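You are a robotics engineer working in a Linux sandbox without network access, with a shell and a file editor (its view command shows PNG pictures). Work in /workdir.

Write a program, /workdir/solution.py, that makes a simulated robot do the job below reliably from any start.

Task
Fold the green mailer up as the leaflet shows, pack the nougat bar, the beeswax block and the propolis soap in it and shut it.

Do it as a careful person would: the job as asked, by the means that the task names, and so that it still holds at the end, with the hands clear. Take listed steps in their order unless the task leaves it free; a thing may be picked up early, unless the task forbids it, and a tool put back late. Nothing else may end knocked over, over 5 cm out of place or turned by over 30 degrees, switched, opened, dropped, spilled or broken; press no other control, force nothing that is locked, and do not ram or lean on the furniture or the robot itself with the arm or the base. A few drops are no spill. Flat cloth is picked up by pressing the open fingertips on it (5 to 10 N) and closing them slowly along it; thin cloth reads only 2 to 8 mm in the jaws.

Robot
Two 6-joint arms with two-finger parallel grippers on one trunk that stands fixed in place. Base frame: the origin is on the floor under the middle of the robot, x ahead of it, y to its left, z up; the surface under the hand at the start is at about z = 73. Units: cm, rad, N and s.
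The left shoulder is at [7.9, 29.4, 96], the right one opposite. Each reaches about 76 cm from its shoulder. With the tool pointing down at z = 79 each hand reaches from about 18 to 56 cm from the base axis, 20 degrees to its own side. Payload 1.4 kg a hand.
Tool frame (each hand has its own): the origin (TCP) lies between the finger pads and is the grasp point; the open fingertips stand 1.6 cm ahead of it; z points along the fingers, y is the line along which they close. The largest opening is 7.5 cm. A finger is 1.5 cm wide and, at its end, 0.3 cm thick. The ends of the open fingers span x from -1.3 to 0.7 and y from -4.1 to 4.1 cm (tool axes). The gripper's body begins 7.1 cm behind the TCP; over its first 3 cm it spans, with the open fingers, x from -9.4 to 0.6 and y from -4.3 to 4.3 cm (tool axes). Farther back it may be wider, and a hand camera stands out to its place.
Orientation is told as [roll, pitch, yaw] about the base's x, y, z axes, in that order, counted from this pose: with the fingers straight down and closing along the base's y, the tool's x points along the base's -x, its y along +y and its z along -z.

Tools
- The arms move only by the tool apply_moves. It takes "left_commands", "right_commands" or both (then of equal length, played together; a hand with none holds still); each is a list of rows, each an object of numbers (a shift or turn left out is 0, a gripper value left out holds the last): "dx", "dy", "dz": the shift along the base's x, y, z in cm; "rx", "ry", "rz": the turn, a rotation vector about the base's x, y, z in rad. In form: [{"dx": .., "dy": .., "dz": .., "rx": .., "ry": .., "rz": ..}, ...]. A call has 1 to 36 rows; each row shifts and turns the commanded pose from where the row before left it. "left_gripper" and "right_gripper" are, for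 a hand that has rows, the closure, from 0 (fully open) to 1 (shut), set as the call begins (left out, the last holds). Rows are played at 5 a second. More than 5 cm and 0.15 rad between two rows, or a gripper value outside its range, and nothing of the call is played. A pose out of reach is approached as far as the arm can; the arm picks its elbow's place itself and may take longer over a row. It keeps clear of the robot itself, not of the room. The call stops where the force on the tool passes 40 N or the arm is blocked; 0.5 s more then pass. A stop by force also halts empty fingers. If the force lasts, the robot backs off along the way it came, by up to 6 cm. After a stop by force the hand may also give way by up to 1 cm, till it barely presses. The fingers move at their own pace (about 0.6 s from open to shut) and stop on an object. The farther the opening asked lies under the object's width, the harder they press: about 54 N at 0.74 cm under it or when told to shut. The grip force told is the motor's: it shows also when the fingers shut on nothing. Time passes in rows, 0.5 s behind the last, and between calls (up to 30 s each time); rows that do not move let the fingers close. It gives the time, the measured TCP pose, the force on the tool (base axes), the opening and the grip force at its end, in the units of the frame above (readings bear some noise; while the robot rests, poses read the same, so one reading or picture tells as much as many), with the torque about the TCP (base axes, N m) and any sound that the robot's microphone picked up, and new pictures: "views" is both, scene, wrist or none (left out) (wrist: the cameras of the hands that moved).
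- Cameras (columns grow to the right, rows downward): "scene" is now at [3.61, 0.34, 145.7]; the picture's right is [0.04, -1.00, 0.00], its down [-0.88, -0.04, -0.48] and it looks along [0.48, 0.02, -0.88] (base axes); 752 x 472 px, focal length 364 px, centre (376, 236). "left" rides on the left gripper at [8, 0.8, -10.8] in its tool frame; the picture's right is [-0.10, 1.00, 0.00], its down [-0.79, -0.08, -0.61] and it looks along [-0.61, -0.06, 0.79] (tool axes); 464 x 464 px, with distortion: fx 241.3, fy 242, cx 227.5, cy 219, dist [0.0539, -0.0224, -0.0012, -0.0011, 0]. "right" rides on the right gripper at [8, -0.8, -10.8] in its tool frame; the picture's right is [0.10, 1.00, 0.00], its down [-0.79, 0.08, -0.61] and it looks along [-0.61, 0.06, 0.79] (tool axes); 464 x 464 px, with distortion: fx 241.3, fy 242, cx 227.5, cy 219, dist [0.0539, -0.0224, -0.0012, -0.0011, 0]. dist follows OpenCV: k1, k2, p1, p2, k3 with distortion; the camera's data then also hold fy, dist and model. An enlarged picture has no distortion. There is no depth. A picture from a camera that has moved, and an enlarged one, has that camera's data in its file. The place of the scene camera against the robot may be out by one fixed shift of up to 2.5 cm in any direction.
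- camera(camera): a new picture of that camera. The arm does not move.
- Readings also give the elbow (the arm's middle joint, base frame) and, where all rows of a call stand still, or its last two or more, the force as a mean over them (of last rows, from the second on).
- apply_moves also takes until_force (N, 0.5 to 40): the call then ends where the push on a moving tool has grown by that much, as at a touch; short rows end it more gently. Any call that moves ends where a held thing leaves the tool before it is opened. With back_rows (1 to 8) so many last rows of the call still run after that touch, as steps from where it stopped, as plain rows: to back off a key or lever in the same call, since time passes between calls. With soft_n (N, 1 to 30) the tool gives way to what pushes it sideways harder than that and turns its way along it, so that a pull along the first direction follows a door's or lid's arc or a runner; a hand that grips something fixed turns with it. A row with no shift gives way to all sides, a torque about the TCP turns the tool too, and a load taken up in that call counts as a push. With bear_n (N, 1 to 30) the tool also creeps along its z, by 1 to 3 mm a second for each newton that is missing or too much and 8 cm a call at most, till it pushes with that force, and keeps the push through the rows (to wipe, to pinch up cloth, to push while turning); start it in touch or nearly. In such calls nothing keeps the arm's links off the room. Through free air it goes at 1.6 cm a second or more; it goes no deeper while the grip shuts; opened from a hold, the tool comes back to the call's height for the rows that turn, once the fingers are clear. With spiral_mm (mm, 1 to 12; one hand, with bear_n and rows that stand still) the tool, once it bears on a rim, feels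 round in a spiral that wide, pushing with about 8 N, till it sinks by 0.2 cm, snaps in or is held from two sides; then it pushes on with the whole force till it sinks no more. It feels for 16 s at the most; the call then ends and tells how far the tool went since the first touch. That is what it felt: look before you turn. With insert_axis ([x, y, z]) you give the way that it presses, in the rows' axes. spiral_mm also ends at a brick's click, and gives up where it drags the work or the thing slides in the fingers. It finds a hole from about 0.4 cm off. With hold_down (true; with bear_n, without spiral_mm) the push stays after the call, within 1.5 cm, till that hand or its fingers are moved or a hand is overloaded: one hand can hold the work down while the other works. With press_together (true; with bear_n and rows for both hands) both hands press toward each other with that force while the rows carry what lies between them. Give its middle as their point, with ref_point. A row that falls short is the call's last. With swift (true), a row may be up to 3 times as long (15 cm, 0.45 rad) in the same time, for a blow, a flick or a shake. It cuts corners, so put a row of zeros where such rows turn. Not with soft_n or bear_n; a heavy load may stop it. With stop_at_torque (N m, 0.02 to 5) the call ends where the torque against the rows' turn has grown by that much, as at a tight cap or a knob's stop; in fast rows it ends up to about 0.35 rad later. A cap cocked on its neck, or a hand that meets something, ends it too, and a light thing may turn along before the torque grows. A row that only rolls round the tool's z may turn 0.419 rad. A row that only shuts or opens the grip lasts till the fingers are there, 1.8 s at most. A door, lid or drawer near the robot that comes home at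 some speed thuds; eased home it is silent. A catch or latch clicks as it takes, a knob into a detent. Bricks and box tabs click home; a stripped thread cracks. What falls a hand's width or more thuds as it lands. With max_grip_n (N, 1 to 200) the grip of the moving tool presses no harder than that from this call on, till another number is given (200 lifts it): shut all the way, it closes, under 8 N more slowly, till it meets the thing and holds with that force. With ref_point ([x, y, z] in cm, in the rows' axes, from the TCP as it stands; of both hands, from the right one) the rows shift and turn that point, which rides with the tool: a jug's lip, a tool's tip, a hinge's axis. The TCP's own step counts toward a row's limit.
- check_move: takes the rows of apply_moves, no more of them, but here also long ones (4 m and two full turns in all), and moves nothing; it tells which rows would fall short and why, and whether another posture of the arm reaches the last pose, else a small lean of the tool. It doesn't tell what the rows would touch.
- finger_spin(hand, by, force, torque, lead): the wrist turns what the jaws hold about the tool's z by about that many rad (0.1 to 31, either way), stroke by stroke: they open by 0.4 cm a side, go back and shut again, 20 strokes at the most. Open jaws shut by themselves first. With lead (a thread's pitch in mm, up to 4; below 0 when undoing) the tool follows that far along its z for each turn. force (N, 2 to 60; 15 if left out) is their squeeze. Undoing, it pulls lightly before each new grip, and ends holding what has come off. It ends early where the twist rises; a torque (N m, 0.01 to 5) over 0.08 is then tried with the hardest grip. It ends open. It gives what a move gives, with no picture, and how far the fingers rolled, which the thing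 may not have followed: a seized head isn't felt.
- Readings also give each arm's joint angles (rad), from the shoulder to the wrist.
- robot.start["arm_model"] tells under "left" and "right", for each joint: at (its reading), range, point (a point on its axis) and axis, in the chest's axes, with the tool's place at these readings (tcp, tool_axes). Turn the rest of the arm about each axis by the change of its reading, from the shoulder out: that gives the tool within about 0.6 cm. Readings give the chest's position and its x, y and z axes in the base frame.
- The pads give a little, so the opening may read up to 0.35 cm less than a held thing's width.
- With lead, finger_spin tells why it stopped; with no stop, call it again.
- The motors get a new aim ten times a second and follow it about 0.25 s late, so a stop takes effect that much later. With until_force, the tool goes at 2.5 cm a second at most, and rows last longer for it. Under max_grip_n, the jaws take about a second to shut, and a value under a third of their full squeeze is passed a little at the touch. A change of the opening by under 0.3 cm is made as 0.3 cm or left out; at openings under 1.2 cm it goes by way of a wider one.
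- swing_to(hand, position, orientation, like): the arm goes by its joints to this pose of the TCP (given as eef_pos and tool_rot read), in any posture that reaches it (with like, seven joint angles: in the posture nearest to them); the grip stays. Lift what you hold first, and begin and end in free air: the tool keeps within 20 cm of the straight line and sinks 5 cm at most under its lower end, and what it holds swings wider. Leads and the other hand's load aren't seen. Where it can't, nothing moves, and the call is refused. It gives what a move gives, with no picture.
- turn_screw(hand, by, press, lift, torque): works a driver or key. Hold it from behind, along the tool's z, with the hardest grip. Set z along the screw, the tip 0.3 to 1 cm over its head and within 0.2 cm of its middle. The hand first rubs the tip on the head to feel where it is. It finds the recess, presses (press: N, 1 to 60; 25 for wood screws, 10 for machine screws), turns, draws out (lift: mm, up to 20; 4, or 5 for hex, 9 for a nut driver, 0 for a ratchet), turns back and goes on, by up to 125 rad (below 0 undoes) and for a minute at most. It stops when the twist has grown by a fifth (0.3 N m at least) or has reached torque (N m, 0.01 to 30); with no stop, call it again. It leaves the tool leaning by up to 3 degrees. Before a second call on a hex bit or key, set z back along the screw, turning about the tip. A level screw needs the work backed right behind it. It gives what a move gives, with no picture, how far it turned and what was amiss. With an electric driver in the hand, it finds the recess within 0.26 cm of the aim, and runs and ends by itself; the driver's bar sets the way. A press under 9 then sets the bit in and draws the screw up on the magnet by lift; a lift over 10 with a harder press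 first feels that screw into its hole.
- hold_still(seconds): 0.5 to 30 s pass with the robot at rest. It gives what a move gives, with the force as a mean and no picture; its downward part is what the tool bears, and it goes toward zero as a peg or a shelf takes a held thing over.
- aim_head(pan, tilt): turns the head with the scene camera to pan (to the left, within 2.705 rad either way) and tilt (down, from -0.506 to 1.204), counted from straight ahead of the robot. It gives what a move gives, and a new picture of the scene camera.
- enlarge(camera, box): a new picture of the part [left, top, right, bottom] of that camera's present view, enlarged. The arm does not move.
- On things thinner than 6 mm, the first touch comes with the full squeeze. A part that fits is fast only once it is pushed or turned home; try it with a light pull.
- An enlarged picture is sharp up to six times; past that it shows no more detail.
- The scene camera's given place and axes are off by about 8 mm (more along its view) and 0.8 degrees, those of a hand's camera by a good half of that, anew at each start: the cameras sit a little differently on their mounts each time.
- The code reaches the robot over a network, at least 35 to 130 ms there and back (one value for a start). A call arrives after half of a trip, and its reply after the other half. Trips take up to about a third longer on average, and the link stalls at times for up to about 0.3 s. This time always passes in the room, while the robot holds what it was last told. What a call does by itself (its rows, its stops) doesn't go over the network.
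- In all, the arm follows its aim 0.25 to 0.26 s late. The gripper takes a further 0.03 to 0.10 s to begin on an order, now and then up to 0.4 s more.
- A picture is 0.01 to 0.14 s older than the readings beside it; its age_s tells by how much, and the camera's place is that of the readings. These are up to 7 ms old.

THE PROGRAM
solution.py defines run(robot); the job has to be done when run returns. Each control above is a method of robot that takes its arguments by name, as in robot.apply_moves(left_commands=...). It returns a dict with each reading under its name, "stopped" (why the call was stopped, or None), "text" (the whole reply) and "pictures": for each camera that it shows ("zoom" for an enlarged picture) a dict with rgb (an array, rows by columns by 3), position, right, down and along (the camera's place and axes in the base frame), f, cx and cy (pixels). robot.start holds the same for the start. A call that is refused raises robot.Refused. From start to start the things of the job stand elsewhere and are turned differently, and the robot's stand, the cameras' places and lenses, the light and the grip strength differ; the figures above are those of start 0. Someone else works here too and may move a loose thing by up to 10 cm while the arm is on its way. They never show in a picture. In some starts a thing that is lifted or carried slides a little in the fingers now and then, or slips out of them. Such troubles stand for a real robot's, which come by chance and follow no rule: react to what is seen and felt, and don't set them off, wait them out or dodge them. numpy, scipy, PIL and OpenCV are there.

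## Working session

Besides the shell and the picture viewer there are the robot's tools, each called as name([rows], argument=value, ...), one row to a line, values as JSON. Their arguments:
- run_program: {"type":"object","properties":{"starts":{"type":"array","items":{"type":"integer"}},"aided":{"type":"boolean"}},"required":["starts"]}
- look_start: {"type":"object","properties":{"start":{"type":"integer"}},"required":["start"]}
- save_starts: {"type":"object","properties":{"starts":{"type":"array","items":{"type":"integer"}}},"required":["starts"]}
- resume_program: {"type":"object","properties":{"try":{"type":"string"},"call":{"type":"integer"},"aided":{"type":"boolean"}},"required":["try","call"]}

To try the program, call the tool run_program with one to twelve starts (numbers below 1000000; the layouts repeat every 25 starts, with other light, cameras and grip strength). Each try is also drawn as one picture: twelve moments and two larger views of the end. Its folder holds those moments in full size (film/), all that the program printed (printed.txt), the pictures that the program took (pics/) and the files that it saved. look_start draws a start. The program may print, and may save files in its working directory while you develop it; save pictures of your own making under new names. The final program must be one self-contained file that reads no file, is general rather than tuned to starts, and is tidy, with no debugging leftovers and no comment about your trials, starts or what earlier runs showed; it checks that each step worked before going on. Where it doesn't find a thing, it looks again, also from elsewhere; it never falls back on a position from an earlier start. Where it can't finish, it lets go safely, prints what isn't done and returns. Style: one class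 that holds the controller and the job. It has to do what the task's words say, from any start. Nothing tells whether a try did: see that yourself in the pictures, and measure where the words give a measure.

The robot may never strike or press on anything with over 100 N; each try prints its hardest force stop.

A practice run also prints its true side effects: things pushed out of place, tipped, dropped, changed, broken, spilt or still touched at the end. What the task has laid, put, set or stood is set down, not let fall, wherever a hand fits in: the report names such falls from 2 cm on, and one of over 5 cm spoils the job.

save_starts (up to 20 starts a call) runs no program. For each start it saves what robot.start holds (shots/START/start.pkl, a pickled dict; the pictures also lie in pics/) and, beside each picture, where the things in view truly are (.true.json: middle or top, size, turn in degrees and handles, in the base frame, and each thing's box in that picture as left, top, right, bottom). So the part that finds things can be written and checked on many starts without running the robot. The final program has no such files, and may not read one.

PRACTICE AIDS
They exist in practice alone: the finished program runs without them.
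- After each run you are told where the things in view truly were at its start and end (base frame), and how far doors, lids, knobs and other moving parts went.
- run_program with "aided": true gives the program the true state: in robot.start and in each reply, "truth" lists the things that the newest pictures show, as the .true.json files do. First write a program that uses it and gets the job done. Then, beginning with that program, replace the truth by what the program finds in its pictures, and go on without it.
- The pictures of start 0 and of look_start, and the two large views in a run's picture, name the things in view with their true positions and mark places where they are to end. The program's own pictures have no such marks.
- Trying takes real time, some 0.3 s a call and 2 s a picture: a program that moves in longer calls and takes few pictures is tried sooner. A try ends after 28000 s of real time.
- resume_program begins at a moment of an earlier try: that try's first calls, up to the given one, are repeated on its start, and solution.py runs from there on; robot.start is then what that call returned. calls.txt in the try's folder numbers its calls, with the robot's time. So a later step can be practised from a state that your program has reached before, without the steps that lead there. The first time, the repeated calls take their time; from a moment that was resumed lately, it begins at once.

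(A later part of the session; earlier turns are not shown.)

```bash
cd /workdir && cat src/a_head.py src/b_motion.py
```

```text
"""Fold a one-piece mailer, pack three goods in it and shut it.

Lengths are in cm, forces in N and angles in degrees (joint angles and rotation
vectors in rad). Hand poses are given in a work frame that stands on the table
under the middle of the mailer's floor: u to the robot's right, v away from the
robot, z up. They are written for the right hand and mirrored for the left one.
"""
from collections import namedtuple
from contextlib import suppress
from functools import partial
from itertools import groupby, islice, permutations, product

import cv2
import numpy as np
from scipy.ndimage import map_coordinates
from scipy.optimize import least_squares

RAD = np.pi / 180
UP = np.array([0.0, 0.0, 1.0])
TABLE = 73.0

RIGHT, LEFT = 1, -1
SIDES = (RIGHT, LEFT)
HAND = {RIGHT: "right", LEFT: "left"}
JOINTS = [0, 1, 3, 4, 5, 6]
ELBOW = 2
JOINT_STIFFNESS = np.array([25000, 35000, 35000, 1600, 1280, 1280.0])  # N cm / rad
FULL_OPENING = 7.5
FULL_GRIP = 200
GENTLE_GRIP = 4
FINGERTIP = 1.8
OUT_OF_REACH = "hand out of reach"
ROW = ("dx", "dy", "dz", "rx", "ry", "rz")

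# The blank, laid flat: u along the front wall, v toward the lid.
CARD = 0.28
HALF_DEPTH = 4.65
WALL_HEIGHT = 4.94
LID_LENGTH = 8.97
WING_HINGE = 7.21
PLACE = ("x", "y", "yaw")
FOLD_LINE = -3.2  # v at which the hands work on the sideways blank
LID_PLACE = 39.3  # x of the box at which the hands reach its open lid best
HELD_WALL = 75  # the front wall's angle while a hand holds it

# Spots on small panels: under a fingertip these slide and turn more easily than large ones.
DRAG_SPOTS = [(side * u, v, 0) for side in SIDES
              for u, v in ((9.8, -6.8), (9.8, 6.8), (11, 0), (16, 0), (9.1, 14.8), (4.8, 20.4))]

# Waypoints from which the hand cameras look at the flat blank.
STATIONS = [(13, -4, 13, 10, -10, -90), (13, -2, 5, 55, 0, -90), (12, 0, 7, 40, 0, 0), (11, -2, 9, 15, 0, 0),
            (12, 0, 11, 10, 0, -130), (13, 2, 6, 0, -25, -90), (12, -2, 5, 12, 0, -90), (12, 0, 5, 30, 0, -90),
            (12, 2, 7, 22, -25, 0), (14, 0, 9, 62, 0, -90), (14, 2, 9, 0, -40, -90)]

# The goods' sizes, and their tints: log(G/R), log(B/G) and the least log brightness, all over the wood's.
GOODS = {"nougat bar": (9.5, 2.7, 1.7), "beeswax block": (5.6, 3.4, 1.7), "propolis soap": (5.4, 3.6, 1.8)}
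TINTS = {
    "nougat bar": [(0.26, 0.33, -0.25)],
    "beeswax block": [(0.05, -0.64, -1.3), (0.08, -0.19, 0.05)],  # The second is that of its gloss.
    "propolis soap": [(-0.20, -0.21, -1.1)],
}
CARD_COLOUR = 0.69

Pose = namedtuple("Pose", "place axes wrench", defaults=[np.zeros(6)])
Frame = namedtuple("Frame", "origin axes")
Panel = namedtuple("Panel", "name parent hinge outward outline")
Good = namedtuple("Good", "x y yaw size")
Fit = namedtuple("Fit", "good area share")
Grasp = namedtuple("Grasp", "side turn pitch roll width")
View = namedtuple("View", "place axes lens colour green")


def sin(angle):
    return np.sin(angle * RAD)


def cos(angle):
    return np.cos(angle * RAD)


def wrap(angle, period=360):
    return (angle + period / 2) % period - period / 2


def unit(vectors):
    return vectors / (np.linalg.norm(vectors, axis=-1, keepdims=True) + 1e-12)


def rotation(vector):
    return cv2.Rodrigues(np.asarray(vector, float))[0]


def rotation_vector(matrix):
    return cv2.Rodrigues(np.ascontiguousarray(matrix))[0].ravel()


def squared_up(axes):
    left, _, right = np.linalg.svd(np.array(axes, float).T)
    return left @ right


def table_frame(x, y, yaw):
    return Frame(np.array([x, y, TABLE]), rotation(UP * yaw * RAD))


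def shifted(pose, by):
    return pose._replace(place=pose.place + by)


def swung(pose, centre, axis, angle):
    """The pose turned about a line."""
    turn = rotation(axis * angle * RAD)
    return pose._replace(place=centre + turn @ (pose.place - centre), axes=turn @ pose.axes)


def blank_panels():
    """The panels of the blank, each after the one that it hangs on."""
    def whole(half):
        return half + [(-u, v) for u, v in half[::-1]]

    notch = [(0.3, -8.38), (0.8, -8.68), (1.1, -9.45)]
    panels = [
        ("floor", None, (0, 0), (0, 1), whole([(8.32, -4.65), (8.32, 4.65)])),
        ("front", "floor", (0, -4.65), (0, -1), whole(notch + [(8, -9.45), (8, -4.65)])),
        ("back", "floor", (0, 4.65), (0, 1), whole([(8, 4.65), (8, 9.45)])),
        ("lid", "back", (0, 9.45), (0, 1), whole([(7.21, 9.45), (7.21, 18.42)])),
        ("flap", "lid", (0, 18.42), (0, 1),
         whole([(6.8, 18.42), (6.8, 20.4), (6.55, 21.4), (6, 22.1), (5.3, 22.5), (4.5, 22.65)])),
    ]
    ear = [(8, 4.9), (11.95, 4.9), (12.3, 5.25), (12.3, 7.7), (9.8, 9.2), (8, 9.3)]
    wing = [(7.21, 9.65), (7.8, 9.72), (8.4, 10.05), (9.2, 10.7), (10.2, 11.95),
            (11.16, 13.65), (11.16, 16.6), (7.21, 17.98)]
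    for side, hand in HAND.items():
        for name, parent, hinge, outline in (
            ("front ear", "front", 8, [(u, -v) for u, v in ear[::-1]]),
            ("back ear", "back", 8, ear),
            ("outer", "floor", 8.32, [(8.32, -4.7), (13.12, -4.8), (13.12, 4.8), (8.32, 4.7)]),
            ("top", f"{hand} outer", 13.12, [(13.12, -4.4), (13.82, -4.4), (13.82, 4.4), (13.12, 4.4)]),
            ("inner", f"{hand} top", 13.82, [(13.82, -4.4), (18.45, -4.1), (18.45, 4.1), (13.82, 4.4)]),
            ("wing", "lid", 7.21, wing),
        ):
            outline = [(side * u, v) for u, v in outline[::side]]
            panels.append((f"{hand} {name}", parent, (side * hinge, 0), (side, 0), outline))
    return [Panel(name, parent, np.array([*hinge, 0.0]), np.array([*outward, 0.0]),
                  np.array([(u, v, 0.0) for u, v in outline]))
            for name, parent, hinge, outward, outline in panels]


class Failure(Exception):
    """A step did not work."""


class MailerJob:
    def __init__(self, robot):
        self.robot = robot
        self.reading = robot.start
        self.arms = {side: robot.start["arm_model"][HAND[side]] for side in SIDES}
        self.tool_axes = {side: squared_up(self.arms[side]["tool_axes"]) for side in SIDES}
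        self.chest = np.array(robot.start["chest position"], float)
        # Per arm: joint offsets, base shift, camera shift and camera turn.
        self.arm_error = {side: np.zeros(15) for side in SIDES}
        self.scene_error = np.zeros(6)
        self.overview = self.scene_given = None
        self.backdrop = np.zeros((1, 1), np.uint8)
        self.sightings = []
        self.touches = []
        # Per hand: the pose from which the robot counts its rows, and the pose that is truly meant.
        self.sent = {side: self.read_pose(side) for side in SIDES}
        self.aim = {side: self.true_pose(side) for side in SIDES}
        self.opening = dict.fromkeys(SIDES, FULL_OPENING)
        # The nearest x at which there is known to be table, and the x of the work place.
        self.table_edge, self.home = 0.0, 40.0
        self.frame = table_frame(self.home, 0, -90)
        self.panels = blank_panels()
        self.sample_blank()
        # The mailer as last seen: its place and the angle of every crease.
        self.box = dict.fromkeys(["x", "y", "yaw"] + [panel.name for panel in self.panels[1:]], 0.0)
        # The hand that the front wall faces while the mailer lies sideways, else 0.
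        self.front_side = 0
        self.locked = set()
        self.goods = {}
        self.packed = {}
        self.held = None
        self.heard = []
        self.todo = ["fold the mailer"] + [f"pack the {name}" for name in GOODS] + ["shut the mailer"]

    # ------------------------------------------------------------------ arms

    def read(self, side, name):
        return self.reading[f"{HAND[side]}_{name}"]

    def joints(self, side):
        return np.array(self.read(side, "joint angles"), float)[JOINTS]

    def forward(self, side, joints):
        """The tool's place and axes and the Jacobian at these joint angles."""
        arm = self.arms[side]
        turn, shift, points, axes = np.eye(3), self.chest, [], []
        for angle, j in zip(joints, JOINTS):
            points.append(turn @ arm["point"][j] + shift)
            axes.append(unit(turn @ arm["axis"][j]))
            step = rotation(axes[-1] * (angle - arm["at"][j]))
            turn, shift = step @ turn, step @ (shift - points[-1]) + points[-1]
        place = turn @ arm["tcp"] + shift
        return place, turn @ self.tool_axes[side], np.hstack([np.cross(axes, place - points), axes]).T

    def inverse(self, side, pose, joints):
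        """The joint readings at which the tool truly has this pose, and by how much they miss it."""
        offsets, shift = self.arm_error[side][:6], self.arm_error[side][6:9]
        weight = np.array([1, 1, 1, 15, 15, 15.0])
        joints = joints + offsets
        for _ in range(40):
            place, axes, jacobian = self.forward(side, joints)
            miss = np.r_[pose.place - shift - place, rotation_vector(pose.axes @ axes.T)] * weight
            if np.abs(miss).max() < 0.01:
                break
            scaled = jacobian * weight[:, None]
            joints = joints + np.clip(np.linalg.solve(scaled.T @ scaled + np.eye(6), scaled.T @ miss), -0.3, 0.3)
        return joints - offsets, np.abs(miss).max()

    def posture(self, side, pose):
        """Joint angles for a pose, found from the middle of the ranges, and their room to the limits."""
        joints, miss = self.inverse(side, pose, np.array([0, 0.3, 1.3, 0.9, 1.57, 0]))
        limits = np.array(self.arms[side]["range"])[JOINTS]
        room = np.minimum(joints - limits[:, 0], limits[:, 1] - joints).min() / RAD
        return joints, room if miss < 0.05 else -90

    def room(self, side, poses):
        return min(self.posture(side, pose)[1] for pose in poses)

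    def read_pose(self, side):
        roll, pitch, yaw = self.read(side, "tool_rot")
        axes = rotation([0, 0, yaw]) @ rotation([0, pitch, 0]) @ rotation([roll, 0, 0])
        return Pose(np.array(self.read(side, "eef_pos"), float), axes @ np.diag([-1.0, 1, -1]))

    def true_pose(self, side):
        error, joints = self.arm_error[side], self.joints(side)
        place, axes, _ = self.forward(side, joints + error[:6])
        return Pose(place + error[6:9] + self.read_pose(side).place - self.forward(side, joints)[0], axes)

    def point(self, u, v, z, frame=None):
        origin, axes = frame or self.frame
        return origin + axes @ [u, v, z]

    def at(self, side, u, v, z, out=0, away=0, cam=-90, finger=0, push=(0, 0, 0), frame=None):
        """The pose with the fingertips at (u, v, z), pushing with a force.

        The hand leans `out` along u and `away` along v, and its camera points to the
        azimuth `cam`. With open jaws, `finger` is the offset of the finger that is meant.
        """
        frame = frame or self.frame
        along = -unit(np.array([side * np.tan(out * RAD), np.tan(away * RAD), 1]))
        across = np.array([side * cos(cam), sin(cam), 0])
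        across = unit(across - along * (across @ along))
        axes = frame.axes @ np.array([across, np.cross(along, across), along]).T
        lever = axes @ [0.15, side * finger, FINGERTIP]
        force = frame.axes @ (np.array(push, float) * [side, 1, 1])
        return Pose(self.point(side * u, v, z, frame) - lever, axes, np.r_[force, np.cross(lever, force)])

    def tip(self, side):
        """Where the fingertips are, as (u, v, z)."""
        place, axes, _ = self.true_pose(side)
        return self.frame.axes.T @ (place + axes @ [0.15, 0, FINGERTIP] - self.frame.origin) * [side, 1, 1]

    def plan(self, paths, step, rows):
        """Rows of shifts and turns along the paths. The soft joints are led by as much as the push needs."""
        def stretch(side):
            return 1 / max(np.sin(joints[side][ELBOW]), 0.25)

        sent, joints = dict(self.sent), {side: self.joints(side) for side in paths}
        plans = {side: [] for side in paths}
        for k in range(max(map(len, paths.values()))):
            legs, needed = {}, []
            for side, path in paths.items():
                pose, before = path[min(k, len(path) - 1)], stretch(side)
                joints[side] = self.inverse(side, pose, joints[side])[0]
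                lead = pose.wrench @ self.forward(side, joints[side])[2] / JOINT_STIFFNESS
                place, axes, _ = self.forward(side, joints[side] + lead)
                shift, turn = place - sent[side].place, rotation_vector(axes @ sent[side].axes.T)
                legs[side], sent[side] = np.r_[shift, turn], Pose(place, axes)
                # A nearly straight arm keeps to its readings only while it moves slowly.
                needed += [np.linalg.norm(shift) / step, np.linalg.norm(turn) / 0.13, 10 * abs(stretch(side) - before)]
            count = max(rows, int(np.ceil(max(needed) - 0.02)))
            for side, leg in legs.items():
                plans[side] += [leg / count] * count
        return plans

    @staticmethod
    def commands(plans):
        return {f"{HAND[side]}_commands": [dict(zip(ROW, map(float, row))) for row in plan]
                for side, plan in plans.items()}

    def anchor(self, side):
        """Rows count from a commanded pose that no reading tells. A swing to where the hand is makes it known."""
        self.sent[side] = self.read_pose(side)
        with suppress(self.robot.Refused):
            self.reading = self.robot.swing_to(hand=HAND[side], position=self.read(side, "eef_pos"),
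                                               orientation=self.read(side, "tool_rot"),
                                               like=self.read(side, "joint angles"))

    def play(self, plans, **options):
        """Play the rows and keep track of the commanded poses. Gives the reason if they were cut short."""
        for first in range(0, max(map(len, plans.values())), 36):
            part = {side: plan[first:first + 36] for side, plan in plans.items()}
            self.reading = self.robot.apply_moves(**self.commands(part), **options)
            self.heard.append(str(self.reading.get("heard")))
            cut = self.reading["stopped"] or (OUT_OF_REACH if OUT_OF_REACH in self.reading["text"] else None)
            if cut:
                for side in part if cut == OUT_OF_REACH else SIDES:
                    self.anchor(side)
                return cut
            for side, rows in part.items():
                for row in rows:
                    self.sent[side] = Pose(self.sent[side].place + row[:3], rotation(row[3:]) @ self.sent[side].axes)
        return None

    def move(self, paths, jaws=None, grip=None, step=3.0, rows=1, carrying=False, **options):
        """Take the hands through their poses, together. `jaws` are openings, set at the outset."""
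        paths = {side: path if isinstance(path, list) else [path] for side, path in paths.items()}
        if grip is not None:
            options["max_grip_n"] = grip
        if jaws is not None:
            for side, opening in (jaws if isinstance(jaws, dict) else dict.fromkeys(paths, jaws)).items():
                if grip is not None or abs(opening - self.opening[side]) > 0.3:
                    self.opening[side] = opening
                    options[f"{HAND[side]}_gripper"] = float(np.clip(1 - opening / FULL_OPENING, 0, 1))
        ends, rest = {side: path[-1] for side, path in paths.items()}, paths
        for _ in range(3):
            cut = self.play(self.plan(rest, step, rows), **options)
            if cut is None:
                break
            stopped = cut != OUT_OF_REACH
            if stopped and (carrying or "held thing" not in cut):
                self.aim.update({side: self.true_pose(side) for side in paths})
                raise Failure(f"a move was stopped ({cut})")
            # A stop also takes the push off a hand that stood still.
            rest = {side: [self.aim[side]] for side in SIDES if stopped} | {
                side: self.way_ahead(side, path) for side, path in rest.items()}
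            options, rows = {}, 2
        else:
            if max(self.gap(side, pose) for side, pose in ends.items()) > 3:
                self.aim.update({side: self.true_pose(side) for side in paths})
                raise Failure("a hand did not get where it should")
        self.aim.update(ends)

    def way_ahead(self, side, path):
        """What is left of a path after the waypoint that is nearest to the hand."""
        nearest = int(np.argmin([self.gap(side, pose) for pose in path]))
        return path[min(nearest + 1, len(path) - 1):]

    def gap(self, side, pose):
        place, axes, _ = self.true_pose(side)
        return np.linalg.norm(place - pose.place) + 10 * np.linalg.norm(rotation_vector(axes @ pose.axes.T))

    def go(self, side, *waypoints, **options):
        """Move one hand through waypoints that are given as for `at`."""
        self.move({side: [self.at(side, *waypoint) for waypoint in waypoints]}, **options)

    def set_jaws(self, side, opening, grip=FULL_GRIP, rows=3):
        self.move({side: self.aim[side]}, jaws=opening, grip=grip, rows=rows)

    def swing_path(self, side, goal):
        """A straight way to the goal on which the hand turns as its joints allow."""
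        start, end = self.joints(side), self.posture(side, goal)[0]
        path = []
        for share in (0.25, 0.5, 0.75):
            axes = self.forward(side, start + (end - start) * share + self.arm_error[side][:6])[1]
            path.append(Pose(self.aim[side].place + (goal.place - self.aim[side].place) * share, axes))
        return path + [goal]

    def swing(self, goals, **options):
        self.move({side: self.swing_path(side, goal) for side, goal in goals.items()}, step=4, **options)

    def reachable(self, paths):
        """Whether the robot can follow the paths without meeting a limit or itself."""
        plans = {side: [np.sum(list(same), axis=0) for _, same in groupby(plan, key=id)]
                 for side, plan in self.plan(paths, 1e3, 1).items()}
        return "short by" not in self.robot.check_move(**self.commands(plans))["text"]

    def stand_aside(self):
        """Both hands far out, where the head camera sees the whole table."""
        frame = table_frame(31, 0, -90)
        self.swing({side: self.at(side, 41, 0, 17, 5, frame=frame) for side in SIDES}, jaws=0, grip=FULL_GRIP)

    def ready(self, *sides, **options):
        """The hands beside the mailer, out of the camera's way."""
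        frame = table_frame(37, 0, -90)
        self.swing({side: self.at(side, 25, 0, 12, 20, -5, -70, frame=frame) for side in sides}, **options)
```

```bash
cd /workdir && sed -n 175,247p src/e_fold.py && cat src/f_shut.py
```

```text
    def fold_ends(self):
        self.repeat(self.fold_front_wall, lambda: self.box["front"] > 50, self.look_at_ends)
        self.repeat(self.fold_back_wall, lambda: self.box["back"] > 50, self.look_at_ends)

    def carry_box(self, side, grip, goal):
        """Take the box by its front wall at the waypoint `grip` and set it down at the goal."""
        start, (u, v, z, *slant) = self.box_place(), grip
        goal = start + wrap(goal - start)

        def poses(share, lift=0.0):
            x, y, yaw = start + (goal - start) * share
            return self.at(side, u, v, z + lift, *slant, frame=table_frame(x, y, yaw - 90 * self.front_side))

        def above(pose, z):
            return shifted(pose, z * pose.axes[:, 2] / pose.axes[2, 2])

        self.swing({side: above(poses(0), 8)}, jaws=3, grip=FULL_GRIP)
        self.move({side: [above(poses(0), 5), poses(0)]})
        self.set_jaws(side, 0, 30, rows=4)
        self.move({side: [poses(share, 0.3) for share in np.linspace(0, 1, 9)[1:]] + [poses(1)]}, carrying=True)
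        self.set_jaws(side, 2.5)
        self.move({side: above(poses(1), 8)})
        self.box.update(zip(PLACE, goal))

    def turn_box(self):
        """One stroke that turns the front wall toward the robot."""
        side, (_, _, yaw) = self.front_side, self.box_place()
        first_half = abs(wrap(yaw + 90)) > 55
        grip = (5.25, -1, 1.8, 18, 0, -90) if first_half else (5.25, 3, 1.8, 18, 0, 90)
        self.carry_box(side, grip, np.array([self.home, 0, 35 * side * first_half - 90]))
        self.go(side, (12, 0, 12, 18, 0, -20 if first_half else 70))
        self.look()

    def face_front(self):
        self.repeat(self.turn_box, lambda: abs(wrap(self.box["yaw"] + 90)) < 8, self.look, tries=4)
        self.ready(*SIDES)
        self.front_side = 0
        self.look_at_ends()

    def lift_box_to(self, goal):
        side = RIGHT if self.box["y"] < 0 else LEFT
        self.ready(-side)
        self.carry_box(side, self.on_front_wall(self.box["front"], 2.9), goal)
        self.go(side, (14, -5, 12, 30, 0, 0))
        self.ready(side)

    def slide_box_to(self, goal):
        """Slide the locked box along between the open jaws of both hands."""
        def beside(*stages):
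            return {side: [self.at(side, u, 0, z, 45, 0, 0, push=(-force, 0, 0),
                                   frame=table_frame(*(start + share * wrap(goal - start))))
                           for share, u, z, force in stages] for side in SIDES}

        start = self.box_place()
        self.swing({side: path[0] for side, path in beside((0, 15, 5, 0)).items()}, jaws=6, grip=FULL_GRIP)
        self.move(beside((0, 10.5, 2.4, 0)))
        self.move(beside(*((share, 8.9, 2.4, 2.5) for share in (0, 0.25, 0.5, 0.75, 1))), step=1)
        self.move(beside((1, 10.5, 2.4, 0), (1, 17, 6, 0)), step=2)
        self.box.update(zip(PLACE, goal))
        self.ready(*SIDES, jaws=0)

    def centre_box(self, slack=(1.5, 2.5, 7)):
        """Bring the box back to the work place if it has strayed."""
        def bring():
            (self.slide_box_to if len(self.locked) == 2 else self.lift_box_to)(goal)
            self.look()

        goal = np.array([self.home, 0, -90])
        self.repeat(bring, lambda: (np.abs(wrap(goal - self.box_place())) < slack).all(), self.look)

    # ---------------------------------------------------- ears and side walls

    @staticmethod

    # ---------------------------------------------------------------- packing

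    def in_box(self, name):
        """The good's place (u, v, turn) on the box's floor, or None."""
        good = self.find_good(self.mailer_view(), name, self.frame.origin[:2], (10, 16), 0.5)
        if good is None:
            return None
        u, v, _ = self.frame.axes.T @ ([good.x, good.y, TABLE] - self.frame.origin)
        return (u, v, wrap(good.yaw - self.box["yaw"], 180)) if abs(u) < 7 and abs(v) < 4 else None

    def nudge_back(self, side):
        """Spread the jaws in front of the bar, which slides it to the back wall."""
        self.go(side, (0.5, -2, 3.2, 15, 0, 0), jaws=1)
        self.go(side, (0, -2, 0.9, 15, 0, 0))
        self.go(side, (0, -0.7, 0.9, 15, 0, 0), jaws=4.4, rows=4)
        self.set_jaws(side, 3)

    def pack(self, name):
        self.centre_box()
        self.locate_good(name)
        grasp = self.approach(name, for_packing=True)
        if grasp is None:
            self.park(name)
            grasp = self.approach(name, for_packing=True)
        if grasp is None:
            raise Failure(f"the {name} cannot be taken well")
        side, good, is_bar = grasp.side, self.goods[name], not self.packed
        taken = [np.sign(u) for u, _, _ in list(self.packed.values())[1:]]
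        u, v = (0, 1) if is_bar else (3.4 * side * (-taken[0] if taken else side), -1)

        def over(u, v, z):
            x, y, _ = self.point(side * u, v, 0)
            return np.array([x, y, side * wrap(self.box["yaw"] + 90)]), z

        start, (beside, _) = np.array([good.x, good.y, grasp.turn]), over(19, v - 1, 0)
        way = [(start + (beside - start) * share, 3) for share in (0.25, 0.5, 0.75, 1)]
        way += [over(15, v - 1, 6.8), over(u, v, 6.8), over(u, v, 2)]
        self.take(name, grasp)
        self.carry_good(name, grasp, [self.grasp_pose(grasp, *spot) for spot in way])
        self.carry_good(name, grasp, self.grasp_pose(grasp, *over(u, v, 0.85)), step=0.6)
        self.release(0.5)
        self.withdraw(side, 2.4)
        if is_bar:
            self.nudge_back(side)
        self.go(side, (u + 1, -1, 8, 15, 0, 0), (18, -3, 12, 25, 0, -20))
        self.ready(side)
        self.look()
        place = self.in_box(name)
        if place is not None:
            self.packed[name] = place

    def pack_goods(self):
        for name in GOODS:
            self.repeat(lambda: self.pack(name), lambda: name in self.packed, self.look, tries=4)
            self.todo.remove(f"pack the {name}")

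    # ---------------------------------------------------------------- the lid

    def lid_frame(self, lid, flap=None):
        """A frame on the lid's hinge with z along the lid, or the like on the flap's hinge."""
        origin, axes = self.point(0, HALF_DEPTH, WALL_HEIGHT), self.frame.axes @ rotation([lid * RAD, 0, 0])
        if flap is None:
            return Frame(origin, axes)
        return Frame(origin + LID_LENGTH * axes[:, 2], axes @ rotation([flap * RAD, 0, 0]))

    def on_wing(self, side, lid, wing, out, reach, height, back=0):
        """The pose of jaws round a wing, `reach` from its crease and `height` up the lid."""
        frame = self.lid_frame(lid)
        pose = self.at(side, WING_HINGE + reach + back * sin(out), 0, height + back * cos(out), out, 0, 0, frame=frame)
        return swung(pose, self.point(side * WING_HINGE, 0, 0, frame), frame.axes[:, 2], -side * wing)

    def fold_lid_parts(self):
        """Fold both wings and the flap far in, each while the other hand holds the lid by a wing."""
        def holding(side, lid, wing, back=0):
            return self.on_wing(side, lid, wing, 70, 1.5, 5.2, back)

        def folding(side, lid, wing, off=0):
            return self.on_wing(side, lid, wing, 38, 2 + off, 5)

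        def on_flap(lid, flap, back=0, u=3.5):
            return self.at(LEFT, u + back * sin(50), 0, 1.8 + back * cos(50), 50, 0, 0, frame=self.lid_frame(lid, flap))

        def overfold(side):
            self.move({side: [folding(side, -8, wing) for wing in (0, 30, 60, 90, 120, 143)]})
            self.move({side: [folding(side, -8, wing) for wing in (120, 95, 68)]})

        self.centre_box((1.4, 1.8, 4))
        lid, left, right = self.box["lid"], self.box["left wing"], self.box["right wing"]
        self.swing({LEFT: self.on_wing(LEFT, lid, left, 62, 7.5, 5.2), RIGHT: folding(RIGHT, -8, right, 7)},
                   jaws=4, grip=FULL_GRIP)
        self.check_place(1.5)
        self.move({LEFT: holding(LEFT, lid, left)})
        self.set_jaws(LEFT, 0, rows=4)
        self.move({LEFT: holding(LEFT, -8, 0)})
        self.move({RIGHT: folding(RIGHT, -8, right)})
        self.set_jaws(RIGHT, 0, rows=4)
        overfold(RIGHT)
        self.set_jaws(RIGHT, 2)
        self.move({RIGHT: holding(RIGHT, -8, 68)})
        self.set_jaws(RIGHT, 0)
        self.move({RIGHT: holding(RIGHT, -8, 55)})
        self.set_jaws(LEFT, 2)
        self.move({LEFT: folding(LEFT, -8, 0)})
        self.set_jaws(LEFT, 0)
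        overfold(LEFT)
        self.set_jaws(LEFT, 2.5)
        self.move({LEFT: [folding(LEFT, -8, 68, 5), folding(LEFT, -8, 30, 7), on_flap(-8, 0, u=14), on_flap(-8, 0, u=9)]})
        self.move({LEFT: on_flap(-8, 0)}, jaws=4)
        self.set_jaws(LEFT, 0, rows=4)
        for stages in (((-15, 20, 55), (-25, 50, 55), (-32, 80, 55), (-35, 103, 55)),
                       ((-25, 80, 55), (-10, 55, 60), (0, 52, 68))):
            self.move({RIGHT: [holding(RIGHT, lid, wing) for lid, _, wing in stages],
                       LEFT: [on_flap(lid, flap) for lid, flap, _ in stages]})
        self.move({RIGHT: holding(RIGHT, 0, 68), LEFT: on_flap(0, 52)}, jaws=2.5, rows=3)
        self.move({RIGHT: holding(RIGHT, 0, 68, 6), LEFT: on_flap(0, 52, 7)})
        self.move({side: self.at(side, 17, -2, 12, 25, -10) for side in SIDES}, jaws=0)
        self.box.update({"lid": -12, "flap": 50, "left wing": 68, "right wing": 68})
        self.look_at_open_lid()

    def look_at_open_lid(self):
        self.look({"lid": (-40, 32), "flap": (-10, 90), "left wing": (0, 100), "right wing": (0, 100)})

    def crease_lid(self):
        def creased():
            return min(self.box["left wing"], self.box["right wing"]) > 50 and self.box["flap"] > 35

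        self.repeat(self.fold_lid_parts, creased, self.look_at_open_lid)

    def look_from_side(self, side, ranges):
        """From above, a lid looks alike at two angles; a hand's camera tells them apart."""
        self.swing({side: self.at(side, 19, -4, 10, 50)}, jaws=0, grip=FULL_GRIP)
        seen, _ = self.track(self.hand_view(side)[0], self.box, ranges)
        self.box.update({key: seen[key] for key in ranges})

    def look_at_lid(self, lid=45, flap=60):
        self.look({"lid": (-30, 93)}, lid=lid, flap=flap)
        self.look_from_side(LEFT, {"lid": (-30, 93), "flap": (40, 115)})
        self.ready(LEFT)
        self.look()

    @staticmethod
    def lid_profile(lid, flap):
        """In the (v, z) plane: the flap's hinge, and the directions along and out of the lid and the flap."""
        along, outward = (np.array([(-sin(a), cos(a)) for a in (lid, lid + flap)]),
                          np.array([(cos(a), sin(a)) for a in (lid, lid + flap)]))
        return np.array([HALF_DEPTH, WALL_HEIGHT]) + LID_LENGTH * along[0], along, outward

    def paddle(self, side, lid, u, off=0.0):
        """The pose of open jaws with one finger against a wing, at u, and the other `off` behind the lid.

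        That finger slides down the lid as it pushes, for a level push would shift the box.
        """
        height, force = np.interp(lid, (-15, 45), (8.4, 7.2)), 0 if off else np.interp(lid, (0, 40), (0.5, 2))
        return self.at(side, u - 3.45, 0.8 + off, height, 40, 0, -127, 2.6, (0, -force, 0), self.lid_frame(lid))

    def lower_lid(self, squeeze):
        """Both hands squeeze the wings in and bring the lid down till the wings are inside the walls."""
        def both(*stages, **options):
            self.move({side: [self.paddle(side, *stage) for stage in stages] for side in SIDES}, **options)

        start = self.box["lid"]
        self.swing({side: self.paddle(side, start, 15, 1.2) for side in SIDES}, jaws=5.2, grip=FULL_GRIP)
        self.check_place(1.5)
        both((start, 10, 1.2))
        both((start, 8.3, 0.4), (start, squeeze, 0.2), step=0.7)
        both(*((lid, squeeze) for lid in (-3, 8, 20, 32) if lid > start), (48, 7.4), step=0.7)
        self.move({RIGHT: [self.paddle(RIGHT, 48, 8.5, 1), self.paddle(RIGHT, 40, 14, 2)]}, step=1.5)
        self.box.update({"lid": 42, "left wing": 92, "right wing": 85})
        self.look_from_side(RIGHT, {"lid": (-15, 55)})
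        self.check_place(3)
        if self.box["lid"] < 33:
            raise Failure("the lid did not come down")

    def wedge(self, lid, flap, reach=2.9, gap=0.0, opening=4.4, effort=17.0, down=2.0, bias=0.0):
        """The pose of the right jaws astride the flap's crease.

        The front finger is on the flap, `reach` from its crease; the back one is `gap` off the lid.
        """
        hinge, along, outward = self.lid_profile(lid, flap)
        front = hinge + reach * along[1] + 0.1 * outward[1]
        rise = (hinge - front) @ outward[0] + 0.3 + gap
        span = rise * outward[0] - np.sqrt(opening ** 2 - rise ** 2) * along[0]
        force = -effort * RAD * min(flap - 50, 0.47 * flap + 5) / reach * outward[1] - down * outward[0] + [bias, 0]
        return self.at(RIGHT, 1.5, *front, 22, -np.arctan2(span[1], span[0]) / RAD, 0, opening / 2, (0, *force))

    def backstop(self, force=0.0, v=5.25):
        """The pose of the left fingers behind the back wall."""
        return self.at(LEFT, -0.5, v, 4, 55, 5, push=(0, -force, 0))

    def straddle_flap(self):
        lid, flap = self.box["lid"], max(self.box["flap"], 52)
        above = shifted(self.wedge(lid, flap, 3.1, 1.3, 5.4, 0, 0), UP * 3.5)
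        self.move({RIGHT: [self.at(RIGHT, 10, -3, 15, 28, -5, -10), above]}, jaws=5.4)
        self.move({RIGHT: self.wedge(lid, flap + 4, 3.1, 1.3, 5.4, down=1)}, step=1)
        self.move({RIGHT: [self.wedge(*angles) for angles in np.linspace((lid, flap + 8), (47, 82), 3)]},
                  jaws=4.4, step=0.5)

    def take_over_lid(self):
        """The right jaws take the lid from the left ones, which are then free."""
        self.swing({RIGHT: self.at(RIGHT, 15, -3, 15, 28, -5, -40)})
        self.straddle_flap()
        self.move({LEFT: [self.paddle(LEFT, 48, 8.5, 1), self.paddle(LEFT, 40, 14, 2), self.at(LEFT, 13, 7, 8, 55)]})

    def catch_lid(self):
        """Take a lid that stands half shut with its flap outside, and raise it if it is too low."""
        if self.box["lid"] > 55:
            hinge, along, _ = self.lid_profile(self.box["lid"], self.box["flap"])
            v = min(hinge[0] + 3.2 * along[1, 0], -6.2)
            self.swing({RIGHT: self.at(RIGHT, 13, v, 5, 60)}, jaws=0, grip=FULL_GRIP)
            self.go(RIGHT, (10, v, 2, 60), (3, v, 2, 60), (3, -5.6, 10.2, 60), (11, -5.6, 10.2, 60), step=1.5)
            self.ready(RIGHT)
            self.look_at_lid()
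        self.swing({RIGHT: self.at(RIGHT, 15, -3, 15, 28, -5, -40), LEFT: self.at(LEFT, 13, 7, 8, 55)})
        self.straddle_flap()

    def tuck_flap(self):
        """Bend the flap far in while the lid is still high, then take both down behind the front wall."""
        self.move({LEFT: [self.at(LEFT, 9, 7.5, 5, 55, 5), self.backstop(v=6.5)]}, jaws=0)
        self.move({LEFT: self.backstop()}, step=1)
        bias, lift, brace = 0.0, 0.0, 0.0
        for stage in ((47, 84, 2.9, 0.2, 4.4), (48, 94, 2.9, 0.1, 4.4), (50, 105, 2.9, 0, 4.4, 17, 2.5),
                      (51, 117, 2.9, -0.2, 3.7, 17, 3.5), (55, 120, 2.9, -0.3, 3.7, 17, 4.5),
                      (61, 118, 2.9, -0.5, 3.7, 17, 4.5), (67, 114, 2.7, -0.6, 3.7, 15, 4.5),
                      (72, 107, 1.9, -0.6, 3.7, 10, 4.5), (77, 99, 1.3, -0.6, 3.7, 3, 4)):
            pose = self.wedge(*stage, bias=bias)
            push = max(pose.wrench[:3] @ self.frame.axes[:, 1], 0)
            self.move({RIGHT: shifted(pose, UP * lift), LEFT: self.backstop(0.85 * push + brace)},
                      jaws={RIGHT: stage[4]}, rows=4)
            _, ahead, high = self.frame.axes.T @ (self.true_pose(RIGHT).place - pose.place)
            bias, lift = bias - 2 * ahead, np.clip(lift - 0.7 * high, -0.4, 0.8)
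            brace += 1.5 * self.frame.axes[:, 1] @ (self.true_pose(LEFT).place - self.backstop().place)
        # The front finger leaves the flap, and the back one takes the lid the rest of the way.
        self.move({RIGHT: [self.at(RIGHT, 1.5, v, z, 22, -12, 0, 3) for v, z in ((-6.4, 5.1), (-7, 3.7))],
                   LEFT: self.backstop(v=6.5)}, jaws={RIGHT: 6}, rows=3)
        self.move({RIGHT: self.at(RIGHT, 2, -7.5, 11, 22, -12, 0, 3), LEFT: self.at(LEFT, 14, 7, 8, 55)})
        self.move({RIGHT: self.at(RIGHT, 15, -2, 14, 45, -10, -30), LEFT: self.at(LEFT, 20, 2, 12, 40)})
        self.look_at_lid(85, 90)

    def press_lid(self):
        slant = 20, -10, -30
        self.swing({RIGHT: self.at(RIGHT, 2, -3, 12, *slant)}, jaws=0, grip=FULL_GRIP)
        self.go(RIGHT, (0, -3, 8.5, *slant))
        self.go(RIGHT, (0, -3.2, 5.3, *slant), (0, -3.2, 4.6, *slant), step=0.7)
        self.go(RIGHT, (0, -3, 8, *slant), (15, -2, 12, 45, -10))
        self.ready(RIGHT)
        self.look_at_lid(90, 90)

    def flap_is_in(self):
        return self.box["lid"] > 62 and self.box["lid"] + self.box["flap"] > 160

    def shut_lid(self):
        def close():
            if self.box["lid"] < 32:
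                self.look_at_open_lid()
                self.crease_lid()
            if not self.flap_is_in():
                self.centre_box((1.8, 2.5, 7))
            if self.box["lid"] < 38:
                self.lower_lid(next(squeezes))
                self.take_over_lid()
                self.tuck_flap()
            elif not self.flap_is_in():
                self.catch_lid()
                self.tuck_flap()
            if self.flap_is_in():
                self.press_lid()

        squeezes = iter((7.1, 6.8, 7.3, 6.9, 7.1))
        self.repeat(close, lambda: self.box["lid"] > 83 and self.flap_is_in(), self.look_at_lid, tries=5)
        self.todo.remove("shut the mailer")

    # ---------------------------------------------------------------- the job

    def check_place(self, limit, ranges=None, **expected):
        """Look again, and fail if the mailer is no longer where the hands expect it."""
        before = self.box_place()
        self.look(ranges, **expected)
        shift = wrap(self.box_place() - before)
        if np.hypot(*shift[:2]) + abs(shift[2]) / 6 > limit:
            raise Failure("the mailer has moved")

    def withdraw(self, side, distance, spread=0):
        """Draw the hand back along its fingers, first leaning it by `spread` away from the other arm."""
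        place, axes, _ = self.aim[side]
        leaned = swung(Pose(place, axes), place, np.array([1.0, 0, 0]), side * spread)
        self.move({side: [leaned] * bool(spread) + [shifted(leaned, -distance * axes[:, 2])]})

    def let_go(self):
        """Set down what is held, open the jaws and take both hands up and aside."""
        if self.held:
            self.attempt(self.put_back)
            self.held = None
        for side in SIDES:
            self.aim[side] = self.true_pose(side)
            self.attempt(partial(self.set_jaws, side, FULL_OPENING if self.read(side, "width") > 0.5 else 2.5))
        for side in sorted(SIDES, key=lambda side: -self.tip(side)[2]):
            self.attempt(partial(self.withdraw, side, np.clip(11 - self.tip(side)[2], 0.1, 9), 7))
            self.attempt(partial(self.ready, side))

    def attempt(self, step):
        try:
            step()
        except (Failure, self.robot.Refused) as trouble:
            print(f"going on: {trouble}")

    def repeat(self, step, done, look_again, tries=3):
        """Do a step until its check holds; after trouble, let go and look again."""
        for _ in range(tries):
            if done():
                return
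            try:
                step()
            except Failure as trouble:
                print(f"trying again: {trouble}")
                self.let_go()
                look_again()
        if not done():
            raise Failure("a step did not work after several tries")

    def survey(self):
        for side in SIDES:
            self.anchor(side)
        self.stand_aside()
        self.reading = self.robot.aim_head(pan=0, tilt=1.07)
        self.find_mailer(180)
        self.note_backdrop()
        self.table_edge = np.vstack(self.outlines(self.box))[:, 0].min()
        self.home = np.clip(self.table_edge + 7.5, 40, 41.5)
        self.calibrate(STATIONS[:6])

    def recalibrate(self):
        self.calibrate(STATIONS[6:])

    def stages(self):
        return [self.survey, self.clear_table, self.lay_sideways, self.recalibrate, self.fold_ends,
                self.face_front, self.fold_ears_and_sides, self.lock_sides, self.pack_goods, self.crease_lid,
                self.shut_lid]

    def work(self):
        try:
            for stage in self.stages():
                stage()
        except (Failure, self.robot.Refused) as trouble:
            print(f"stopped: {trouble}; not done: {', '.join(self.todo)}")
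            self.let_go()
```

```bash
cd /workdir && cat src/x_dev.py | cut -c1-220; cat my/sum.py | head -40
```

```text
import sys,pickle,base64,zlib,time,traceback
def P_(*a):
    with open('log.txt','a') as f: print(' '.join(map(str,a)).replace(', ',','),file=f)
def r_(a,n=1): return np.round(np.asarray(a,float),n).tolist()
TN={'front':'front wall','back':'back wall','lid':'lid','flap':'tuck flap'}; AB={'front':'F','back':'B','lid':'L','flap':'T'}
for h_ in ('left','right'):
    for a_,b_,c_ in (('front ear','front ear','fe'),('back ear','back ear','be'),('outer','outer wall','o'),('top','wall top','t'),('inner','inner wall','i'),('wing','lid wing','w')):
        TN[f'{h_} {a_}']=f'{h_} {b_}'; AB[f'{h_} {a_}']=h_[0].upper()+c_
class Rec:
    def __init__(s,rb,n): s.rb=rb; s.n=n; s.tr={}; s.fresh=set(); s.Refused=rb.Refused; s.start=rb.start; s.note(rb.start); s.t=0
    def note(s,r):
        if r.get('truth'):
            s.fresh={t['name'].replace('green mailer ','') for t in r['truth']}
            for t in r['truth']: s.tr[t['name'].replace('green mailer ','')]=t
        s.t=r.get('t',getattr(s,'t',0))
    def __getattr__(s,n):
        def f(**k):
            s.n+=1
            try: r=getattr(s.rb,n)(**k)
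            except s.Refused as e: P_('  STOP refused',s.n,n,who(),str(e)[:100]); raise
            s.note(r)
            for h in ('left','right'):
                if k.get(h+'_gripper',1)<.95 and r[h+'_width']<7.5*(1-k[h+'_gripper'])-.45: P_('  WIDTH',s.n,who(),h,round(7.5*(1-k[h+'_gripper']),2),r[h+'_width'],r[h+'_grasp_force'],len(k[h+'_commands']),[(a,b) for a,b
            if r.get('heard'): P_('  heard',r['heard'],who())
            if n=='apply_moves' and (r['stopped'] or 'short by' in r['text']): P_('  STOP',s.n,who(),r['stopped'],[v for k,v in r.items() if 'short by' in str(v)+k and k!='text'])
            return r
        return f
def who():
    f=sys._getframe(1)
    while f and (f.f_code.co_name in ('f','move','go','swing','set_jaws','play','anchor','look','check_place','<lambda>','ready','find_good','best_place','both','jaws_at','overfold','carry_good','look_at_walls','look_for
    return f'{f.f_code.co_name}:{f.f_lineno}'
class Dev(MailerJob):
    def truth(s,ranges=()):
        tr=s.robot.tr; m=tr.get('green mailer')
        if not m: return ' '.join(f"{AB[k]}={s.box[k]:.0f}" for k in ranges)
        o=f"d{r_([s.box['x']-m['centre'][0],s.box['y']-m['centre'][1],wrap(s.box['yaw']-m['yaw'])])}"+(f" t{m['tilt']}" if m['tilt'] else '')
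        for k,n in TN.items():
            if n in s.robot.fresh:
                v=tr[n]['now']
                if k in ranges: o+=f" {AB[k]}={s.box[k]:.0f}/{v:.0f}"
                elif abs(v-s.box[k])>7: o+=f" {AB[k]}({s.box[k]:.0f}/{v:.0f})"
            elif k in ranges: o+=f" {AB[k]}={s.box[k]:.0f}"
        return o
    def track(s,view,box,ranges):
        t=time.process_time(); b,f=super().track(view,box,ranges); s.fit=f; s.cpu=time.process_time()-t
        if SAVE: np.savez_compressed(f'view{s.robot.n}.npz',green=view.green.astype(np.float16),meta=np.array([dict(place=view.place,axes=view.axes,lens=view.lens,box=box,ranges=ranges,res=b,tr=s.robot.tr,fresh=s.robot.f
        return b,f
    def look(s,ranges=None,**e):
        super().look(ranges,**e); P_(f' L{s.robot.n}',who(),r_(s.box_place()),f'{s.fit:.2f}',s.truth(ranges or ()))
    def look_from_side(s,*a):
        super().look_from_side(*a); P_('  side',f'{s.fit:.2f}',s.truth(a[1]))
    def find_good(s,view,name,*a,**k):
        g=super().find_good(view,name,*a,**k); t=s.robot.tr.get(name)
        P_(f' G{s.robot.n}',who(),name[:3],g and r_(g[:3]),'EDGE' if g and g.size[1]<2 else '',t and (f"d{r_([g.x-t['centre'][0],g.y-t['centre'][1],wrap(g.yaw-t['yaw'],180)])}" if g else t['centre']),t and t['tilt'] or '
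        return g
    def move(s,paths,*a,**k):
        super().move(paths,*a,**k); w=who()
        for side in paths:
            q=s.joints(side); lim=np.array(s.arms[side]['range'])[JOINTS]; m=np.minimum(q-lim[:,0],lim[:,1]-q)/RAD
            if m.min()<1: P_('  limit',w,HAND[side],m.argmin(),r_(m.min()))
        if w.split(':')[0] in TRACE:
            if TRUTH:
                s.robot.camera(camera='scene'); fr=set(s.robot.fresh)
                for c in ('right','left'):
                    if any(TN[k] not in fr for k in TRUTH): s.robot.camera(camera=c); fr|=s.robot.fresh
                s.robot.fresh=fr
            P_(f'  {s.robot.n}',w,*(f"{HAND[d][0]}{r_(s.tip(d))} e{r_(s.frame.axes.T@(s.true_pose(d).place-s.aim[d].place)*[d,1,1])} F{np.round(s.frame.axes.T@s.read(d,'contact_force')*[d,1,1]).astype(int).tolist()} w{s.
               *((f"{AB[k]}={s.robot.tr[TN[k]]['now']:.0f}" for k in TRUTH if TN[k] in s.robot.fresh)))
    def ready(s,*sides,**k):
        super().ready(*sides,**k)
        for d in sides:
            p=s.read_pose(d); e=[np.linalg.norm(p.place-s.sent[d].place),np.linalg.norm(rotation_vector(p.axes@s.sent[d].axes.T))/RAD]
            if e[0]>.55 or e[1]>1.5: P_('  DESYNC',s.robot.n,who(),HAND[d],r_(e,2))
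    def walls(s,tag):
        if not s.robot.tr: return
        fr=set()
        for c in ('scene','right','left'):
            if not {'front wall','back wall'}<=fr: s.robot.camera(camera=c); fr|=s.robot.fresh
        P_('  WALLS',s.robot.n,tag,*(f"{AB[k]}={s.robot.tr[TN[k]]['now']:.1f}" for k in ('front','back','right top') if TN[k] in fr),'t',s.robot.tr['green mailer']['tilt'])
    def right_wall(s,side,end):
        super().right_wall(side,end); s.walls('righted')
    def push_tab_home(s,*a):
        r=super().push_tab_home(*a); s.walls('pushed'); return r
    def roll_side(s,side):
        super().roll_side(side); s.walls('rolled')
    def solve_errors(s):
        t=time.process_time(); super().solve_errors(); P_(' cal',len(s.sightings[-1][1]),f'{time.process_time()-t:.1f}s',*(r_(s.arm_error[d][:6]/RAD) for d in SIDES),'touch',[r_((lambda p,a,_:(p+s.arm_error[d][6:9]+a@[.1
    def let_go(s):
        P_(' LET GO',s.robot.n,repr(sys.exc_info()[1]))
        if HALT: s.robot.enlarge(camera='scene',box=[230,150,520,340]); P_(s.truth()); raise SystemExit_()
        super().let_go()
    def stages(s):
        def wrapped(f):
            def g():
                P_(f'== {f.__name__} call {s.robot.n} t {s.robot.t}')
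                st={k:v for k,v in s.__dict__.items() if k not in ('robot','overview','panels','panel_map') and not k.startswith('edge_')}
                st['reading']={k:v for k,v in s.reading.items() if k not in ('pictures','truth')}
                if s.overview: st['overview']=s.overview._replace(colour=None,green=np.zeros(s.overview.green.shape,np.uint8))
                open(f'state_{f.__name__}_{s.robot.n}.txt','w').write(base64.b64encode(zlib.compress(pickle.dumps((s.robot.n,plain(st))))).decode())
                if f.__name__==STOP: raise SystemExit_()
                f()
            return g
        L=super().stages(); names=[f.__name__ for f in L]
        return [wrapped(f) for f in L[names.index(FROM) if FROM else 0:]]
class SystemExit_(Exception): pass
def plain(o):
    if hasattr(o,'_fields'): return ('@',type(o).__name__,[plain(x) for x in o])
    if isinstance(o,dict): return {k:plain(v) for k,v in o.items()}
    if isinstance(o,(list,tuple)): return type(o)(plain(x) for x in o)
    return o
def rich(o):
    if isinstance(o,tuple) and len(o)==3 and isinstance(o[0],str) and o[0]=='@': return globals()[o[1]](*map(rich,o[2]))
    if isinstance(o,dict): return {k:rich(v) for k,v in o.items()}
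    if isinstance(o,(list,tuple)): return type(o)(rich(x) for x in o)
    return o
def run(robot):
    if STATE:
        n,st=pickle.loads(zlib.decompress(base64.b64decode(STATE))); st=rich(st); rec=Rec(robot,n)
        rec.start={**st['reading'],**st['arms0']}; j=Dev(rec); j.__dict__.update(st); j.opening={d:j.read(d,'width') for d in SIDES}
    else: j=Dev(Rec(robot,0)); j.arms0={k:robot.start[k] for k in ('arm_model','chest position')}
    try: j.work()
    except SystemExit_: pass
    except Exception: P_(traceback.format_exc()[-900:])
    P_('END',j.robot.n,j.robot.t,len(j.todo))
    if j.robot.tr: j.robot.camera(camera='scene'); P_(' '.join(f"{AB[k]}={j.robot.tr[n]['now']:.0f}" for k,n in TN.items() if n in j.robot.fresh))
import sys,glob,re
for d in sorted(glob.glob(f'/workdir/runs/{sys.argv[1]}_*')):
    L=open(d+'/log.txt').read().split('\n'); st=''; out=[]; w=[]
    for l in L:
        if l.startswith('=='): st=l.split()[1]+'@'+l.split()[3]; continue
        if 'WALLS' in l:
            m=dict(re.findall(r'(F|B)=([\d.]+)',l))
            if 'pushed' in l or ('righted' in l and float(m.get('F',0))>80): w.append(l.split()[2][0]+m.get('F','-')+'/'+m.get('B','-'))
            continue
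        if 'heard' in l and 'click' in l: w.append('!'); continue
        if re.search('LET GO|STOP|limit|DESYNC|heard|Error|WIDTH',l):
            if 'held thing' in l and 'LET' not in l: continue
            l=re.sub(r"stopped in row \d+ |the force on the tool passed its limit at|\(the readings.*|None \[.row \d+ \(row \d+: |\(1 is at the shoulder\)|Failure|a move was stopped|the arm would | and [\d.]+ rad.*",'',l.strip())
            if out and out[-1][0]==st and re.sub(r'[\d.]+','',out[-1][1])==re.sub(r'[\d.]+','',l[:80]): continue
            out.append((st,l[:80]))
    e=[i for i,l in enumerate(L) if l.startswith('END')]
    print('#',d.split('/')[-1],L[e[0]] if e else 'no end',' '.join(re.findall(r'\b(?:[LT]|Rt|Lt)=\S+',L[e[0]+1])) if e else '',' '.join(w))
    last=None
    for s,l in out[:int(sys.argv[2]) if len(sys.argv)>2 else 8]:
        print('  ',s if s!=last else '',l); last=s
```

```bash
cd /workdir && python my/sum.py 156 6; for s in 100 107 109 118; do echo "## $s"; awk '/== pack_goods/{f=1} f' runs/156_start$s/log.txt | cut -c1-170 | head -8; done
```

```text
# 156_start100 END 480 709.9 3 L=-17 Lt=94 Rt=93 r91.7/91.0 ! p91.1/90.6 ! p89.9/89.8
   pack_goods@353 LET GO 392 ('a step did not work after several tries')
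# 156_start103 END 486 737.9 0 L=92 T=88 Lt=94 Rt=94 r91.8/- ! p91.1/90.6 ! p90.1/89.8
   shut_lid@442 DESYNC 481 press_lid:1793 right [0.55,0.48]
# 156_start105 END 110 160.8 5 L=-0 T=-0 Rt=-0 
   clear_table@27 LET GO 83 ('the propolis soap is not to be seen')
# 156_start107 END 437 629.2 4 Lt=93 Rt=92 r90.9/90.1 ! p90.5/89.8 ! p90.0/88.9
   pack_goods@331 LET GO 349 ('a step did not work after several tries')
    DESYNC 361 slide_box_to:1287 left [0.57,0.48]
    LET GO 374 ('a step did not work after several tries')
    DESYNC 386 slide_box_to:1287 left [0.58,0.33]
    LET GO 399 ('a step did not work after several tries')
    DESYNC 411 slide_box_to:1287 left [0.64,0.32]
# 156_start109 END 429 632.6 4 Lt=93 Rt=92 r90.6/90.8 ! p90.4/90.4 ! p90.2/90.0
   lock_sides@226 DESYNC 316 lock_side:1511 right [0.55,0.39]
    DESYNC 322 seat_sides:1537 right [0.81,0.21]
   pack_goods@323 DESYNC 328 slide_box_to:1287 right [0.62,0.26]
    LET GO 341 ('a step did not work after several tries')
    DESYNC 347 let_go:1846 right [0.65,0.23]
    DESYNC 353 slide_box_to:1287 right [0.73,0.31]
# 156_start118 END 433 654.4 4 Lt=94 Rt=93 r91.5/89.9 ! p91.3/89.7 ! p90.0/89.0
   pack_goods@327 LET GO 345 ('a step did not work after several tries')
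## 100
== pack_goods call 353 t 506.6
 G354 locate_good:885 nou None  [39.9,48.3,73.8] 
 G356 locate_good:888 nou [39.8,49.0,166.0]  d[-0.1,0.7,1.0] 
 G359 approach:951 nou [39.7,48.8,165.0]  d[-0.2,0.5,0.0] 
 L373 pack:1595 [41.0,0.8,-91.4] 0.99 d[0.0,0.5,0.6]
 G374 in_box:1553 nou [44.3,1.1,89.0]  d[0.1,0.5,1.0] 
 L380 bring:1293 [41.0,0.2,-90.2] 0.95 d[0.0,0.6,-0.2]
 L386 bring:1293 [41.1,0.1,-89.6] 0.96 d[-0.0,0.5,0.4]
## 107
== pack_goods call 331 t 464.2
 L337 bring:1293 [41.8,-0.0,-90.2] 0.98 d[0.5,-0.3,-1.2]
 L343 bring:1293 [41.8,-0.0,-90.1] 0.98 d[0.4,-0.3,-1.1]
 L349 bring:1293 [41.8,-0.1,-90.1] 0.98 d[0.4,-0.4,-1.1]
 LET GO 349 Failure('a step did not work after several tries')
 L356 repeat:1864 [41.8,-0.1,-90.0] 0.99 d[0.4,-0.4,-1.0]
  DESYNC 361 slide_box_to:1287 left [0.57,0.48]
 L362 bring:1293 [41.8,-0.0,-90.0] 0.98 d[0.4,-0.3,-1.0]
## 109
== pack_goods call 323 t 461.8
  DESYNC 328 slide_box_to:1287 right [0.62,0.26]
 L329 bring:1293 [41.1,0.3,-89.8] 0.99 d[-0.2,-0.3,-0.8]
  DESYNC 334 slide_box_to:1287 right [0.78,0.33]
 L335 bring:1293 [41.1,0.4,-90.1] 0.99 d[-0.2,-0.3,-0.1]
  DESYNC 340 slide_box_to:1287 right [0.68,0.44]
 L341 bring:1293 [41.1,0.3,-90.2] 0.99 d[-0.2,-0.4,-0.2]
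 LET GO 341 Failure('a step did not work after several tries')
## 118
== pack_goods call 327 t 481.6
 L333 bring:1293 [40.9,0.1,-89.9] 0.99 d[0.3,0.7,1.1]
 L339 bring:1293 [40.9,0.1,-89.9] 0.99 d[0.3,0.7,1.1]
 L345 bring:1293 [40.9,0.1,-89.8] 0.99 d[0.3,0.6,1.2]
 LET GO 345 Failure('a step did not work after several tries')
 L352 repeat:1864 [40.9,0.1,-89.9] 0.99 d[0.3,0.6,1.1]
 L358 bring:1293 [40.9,0.1,-89.9] 0.99 d[0.3,0.6,1.1]
 L364 bring:1293 [40.9,-0.0,-89.8] 0.99 d[0.3,0.6,1.2]
```

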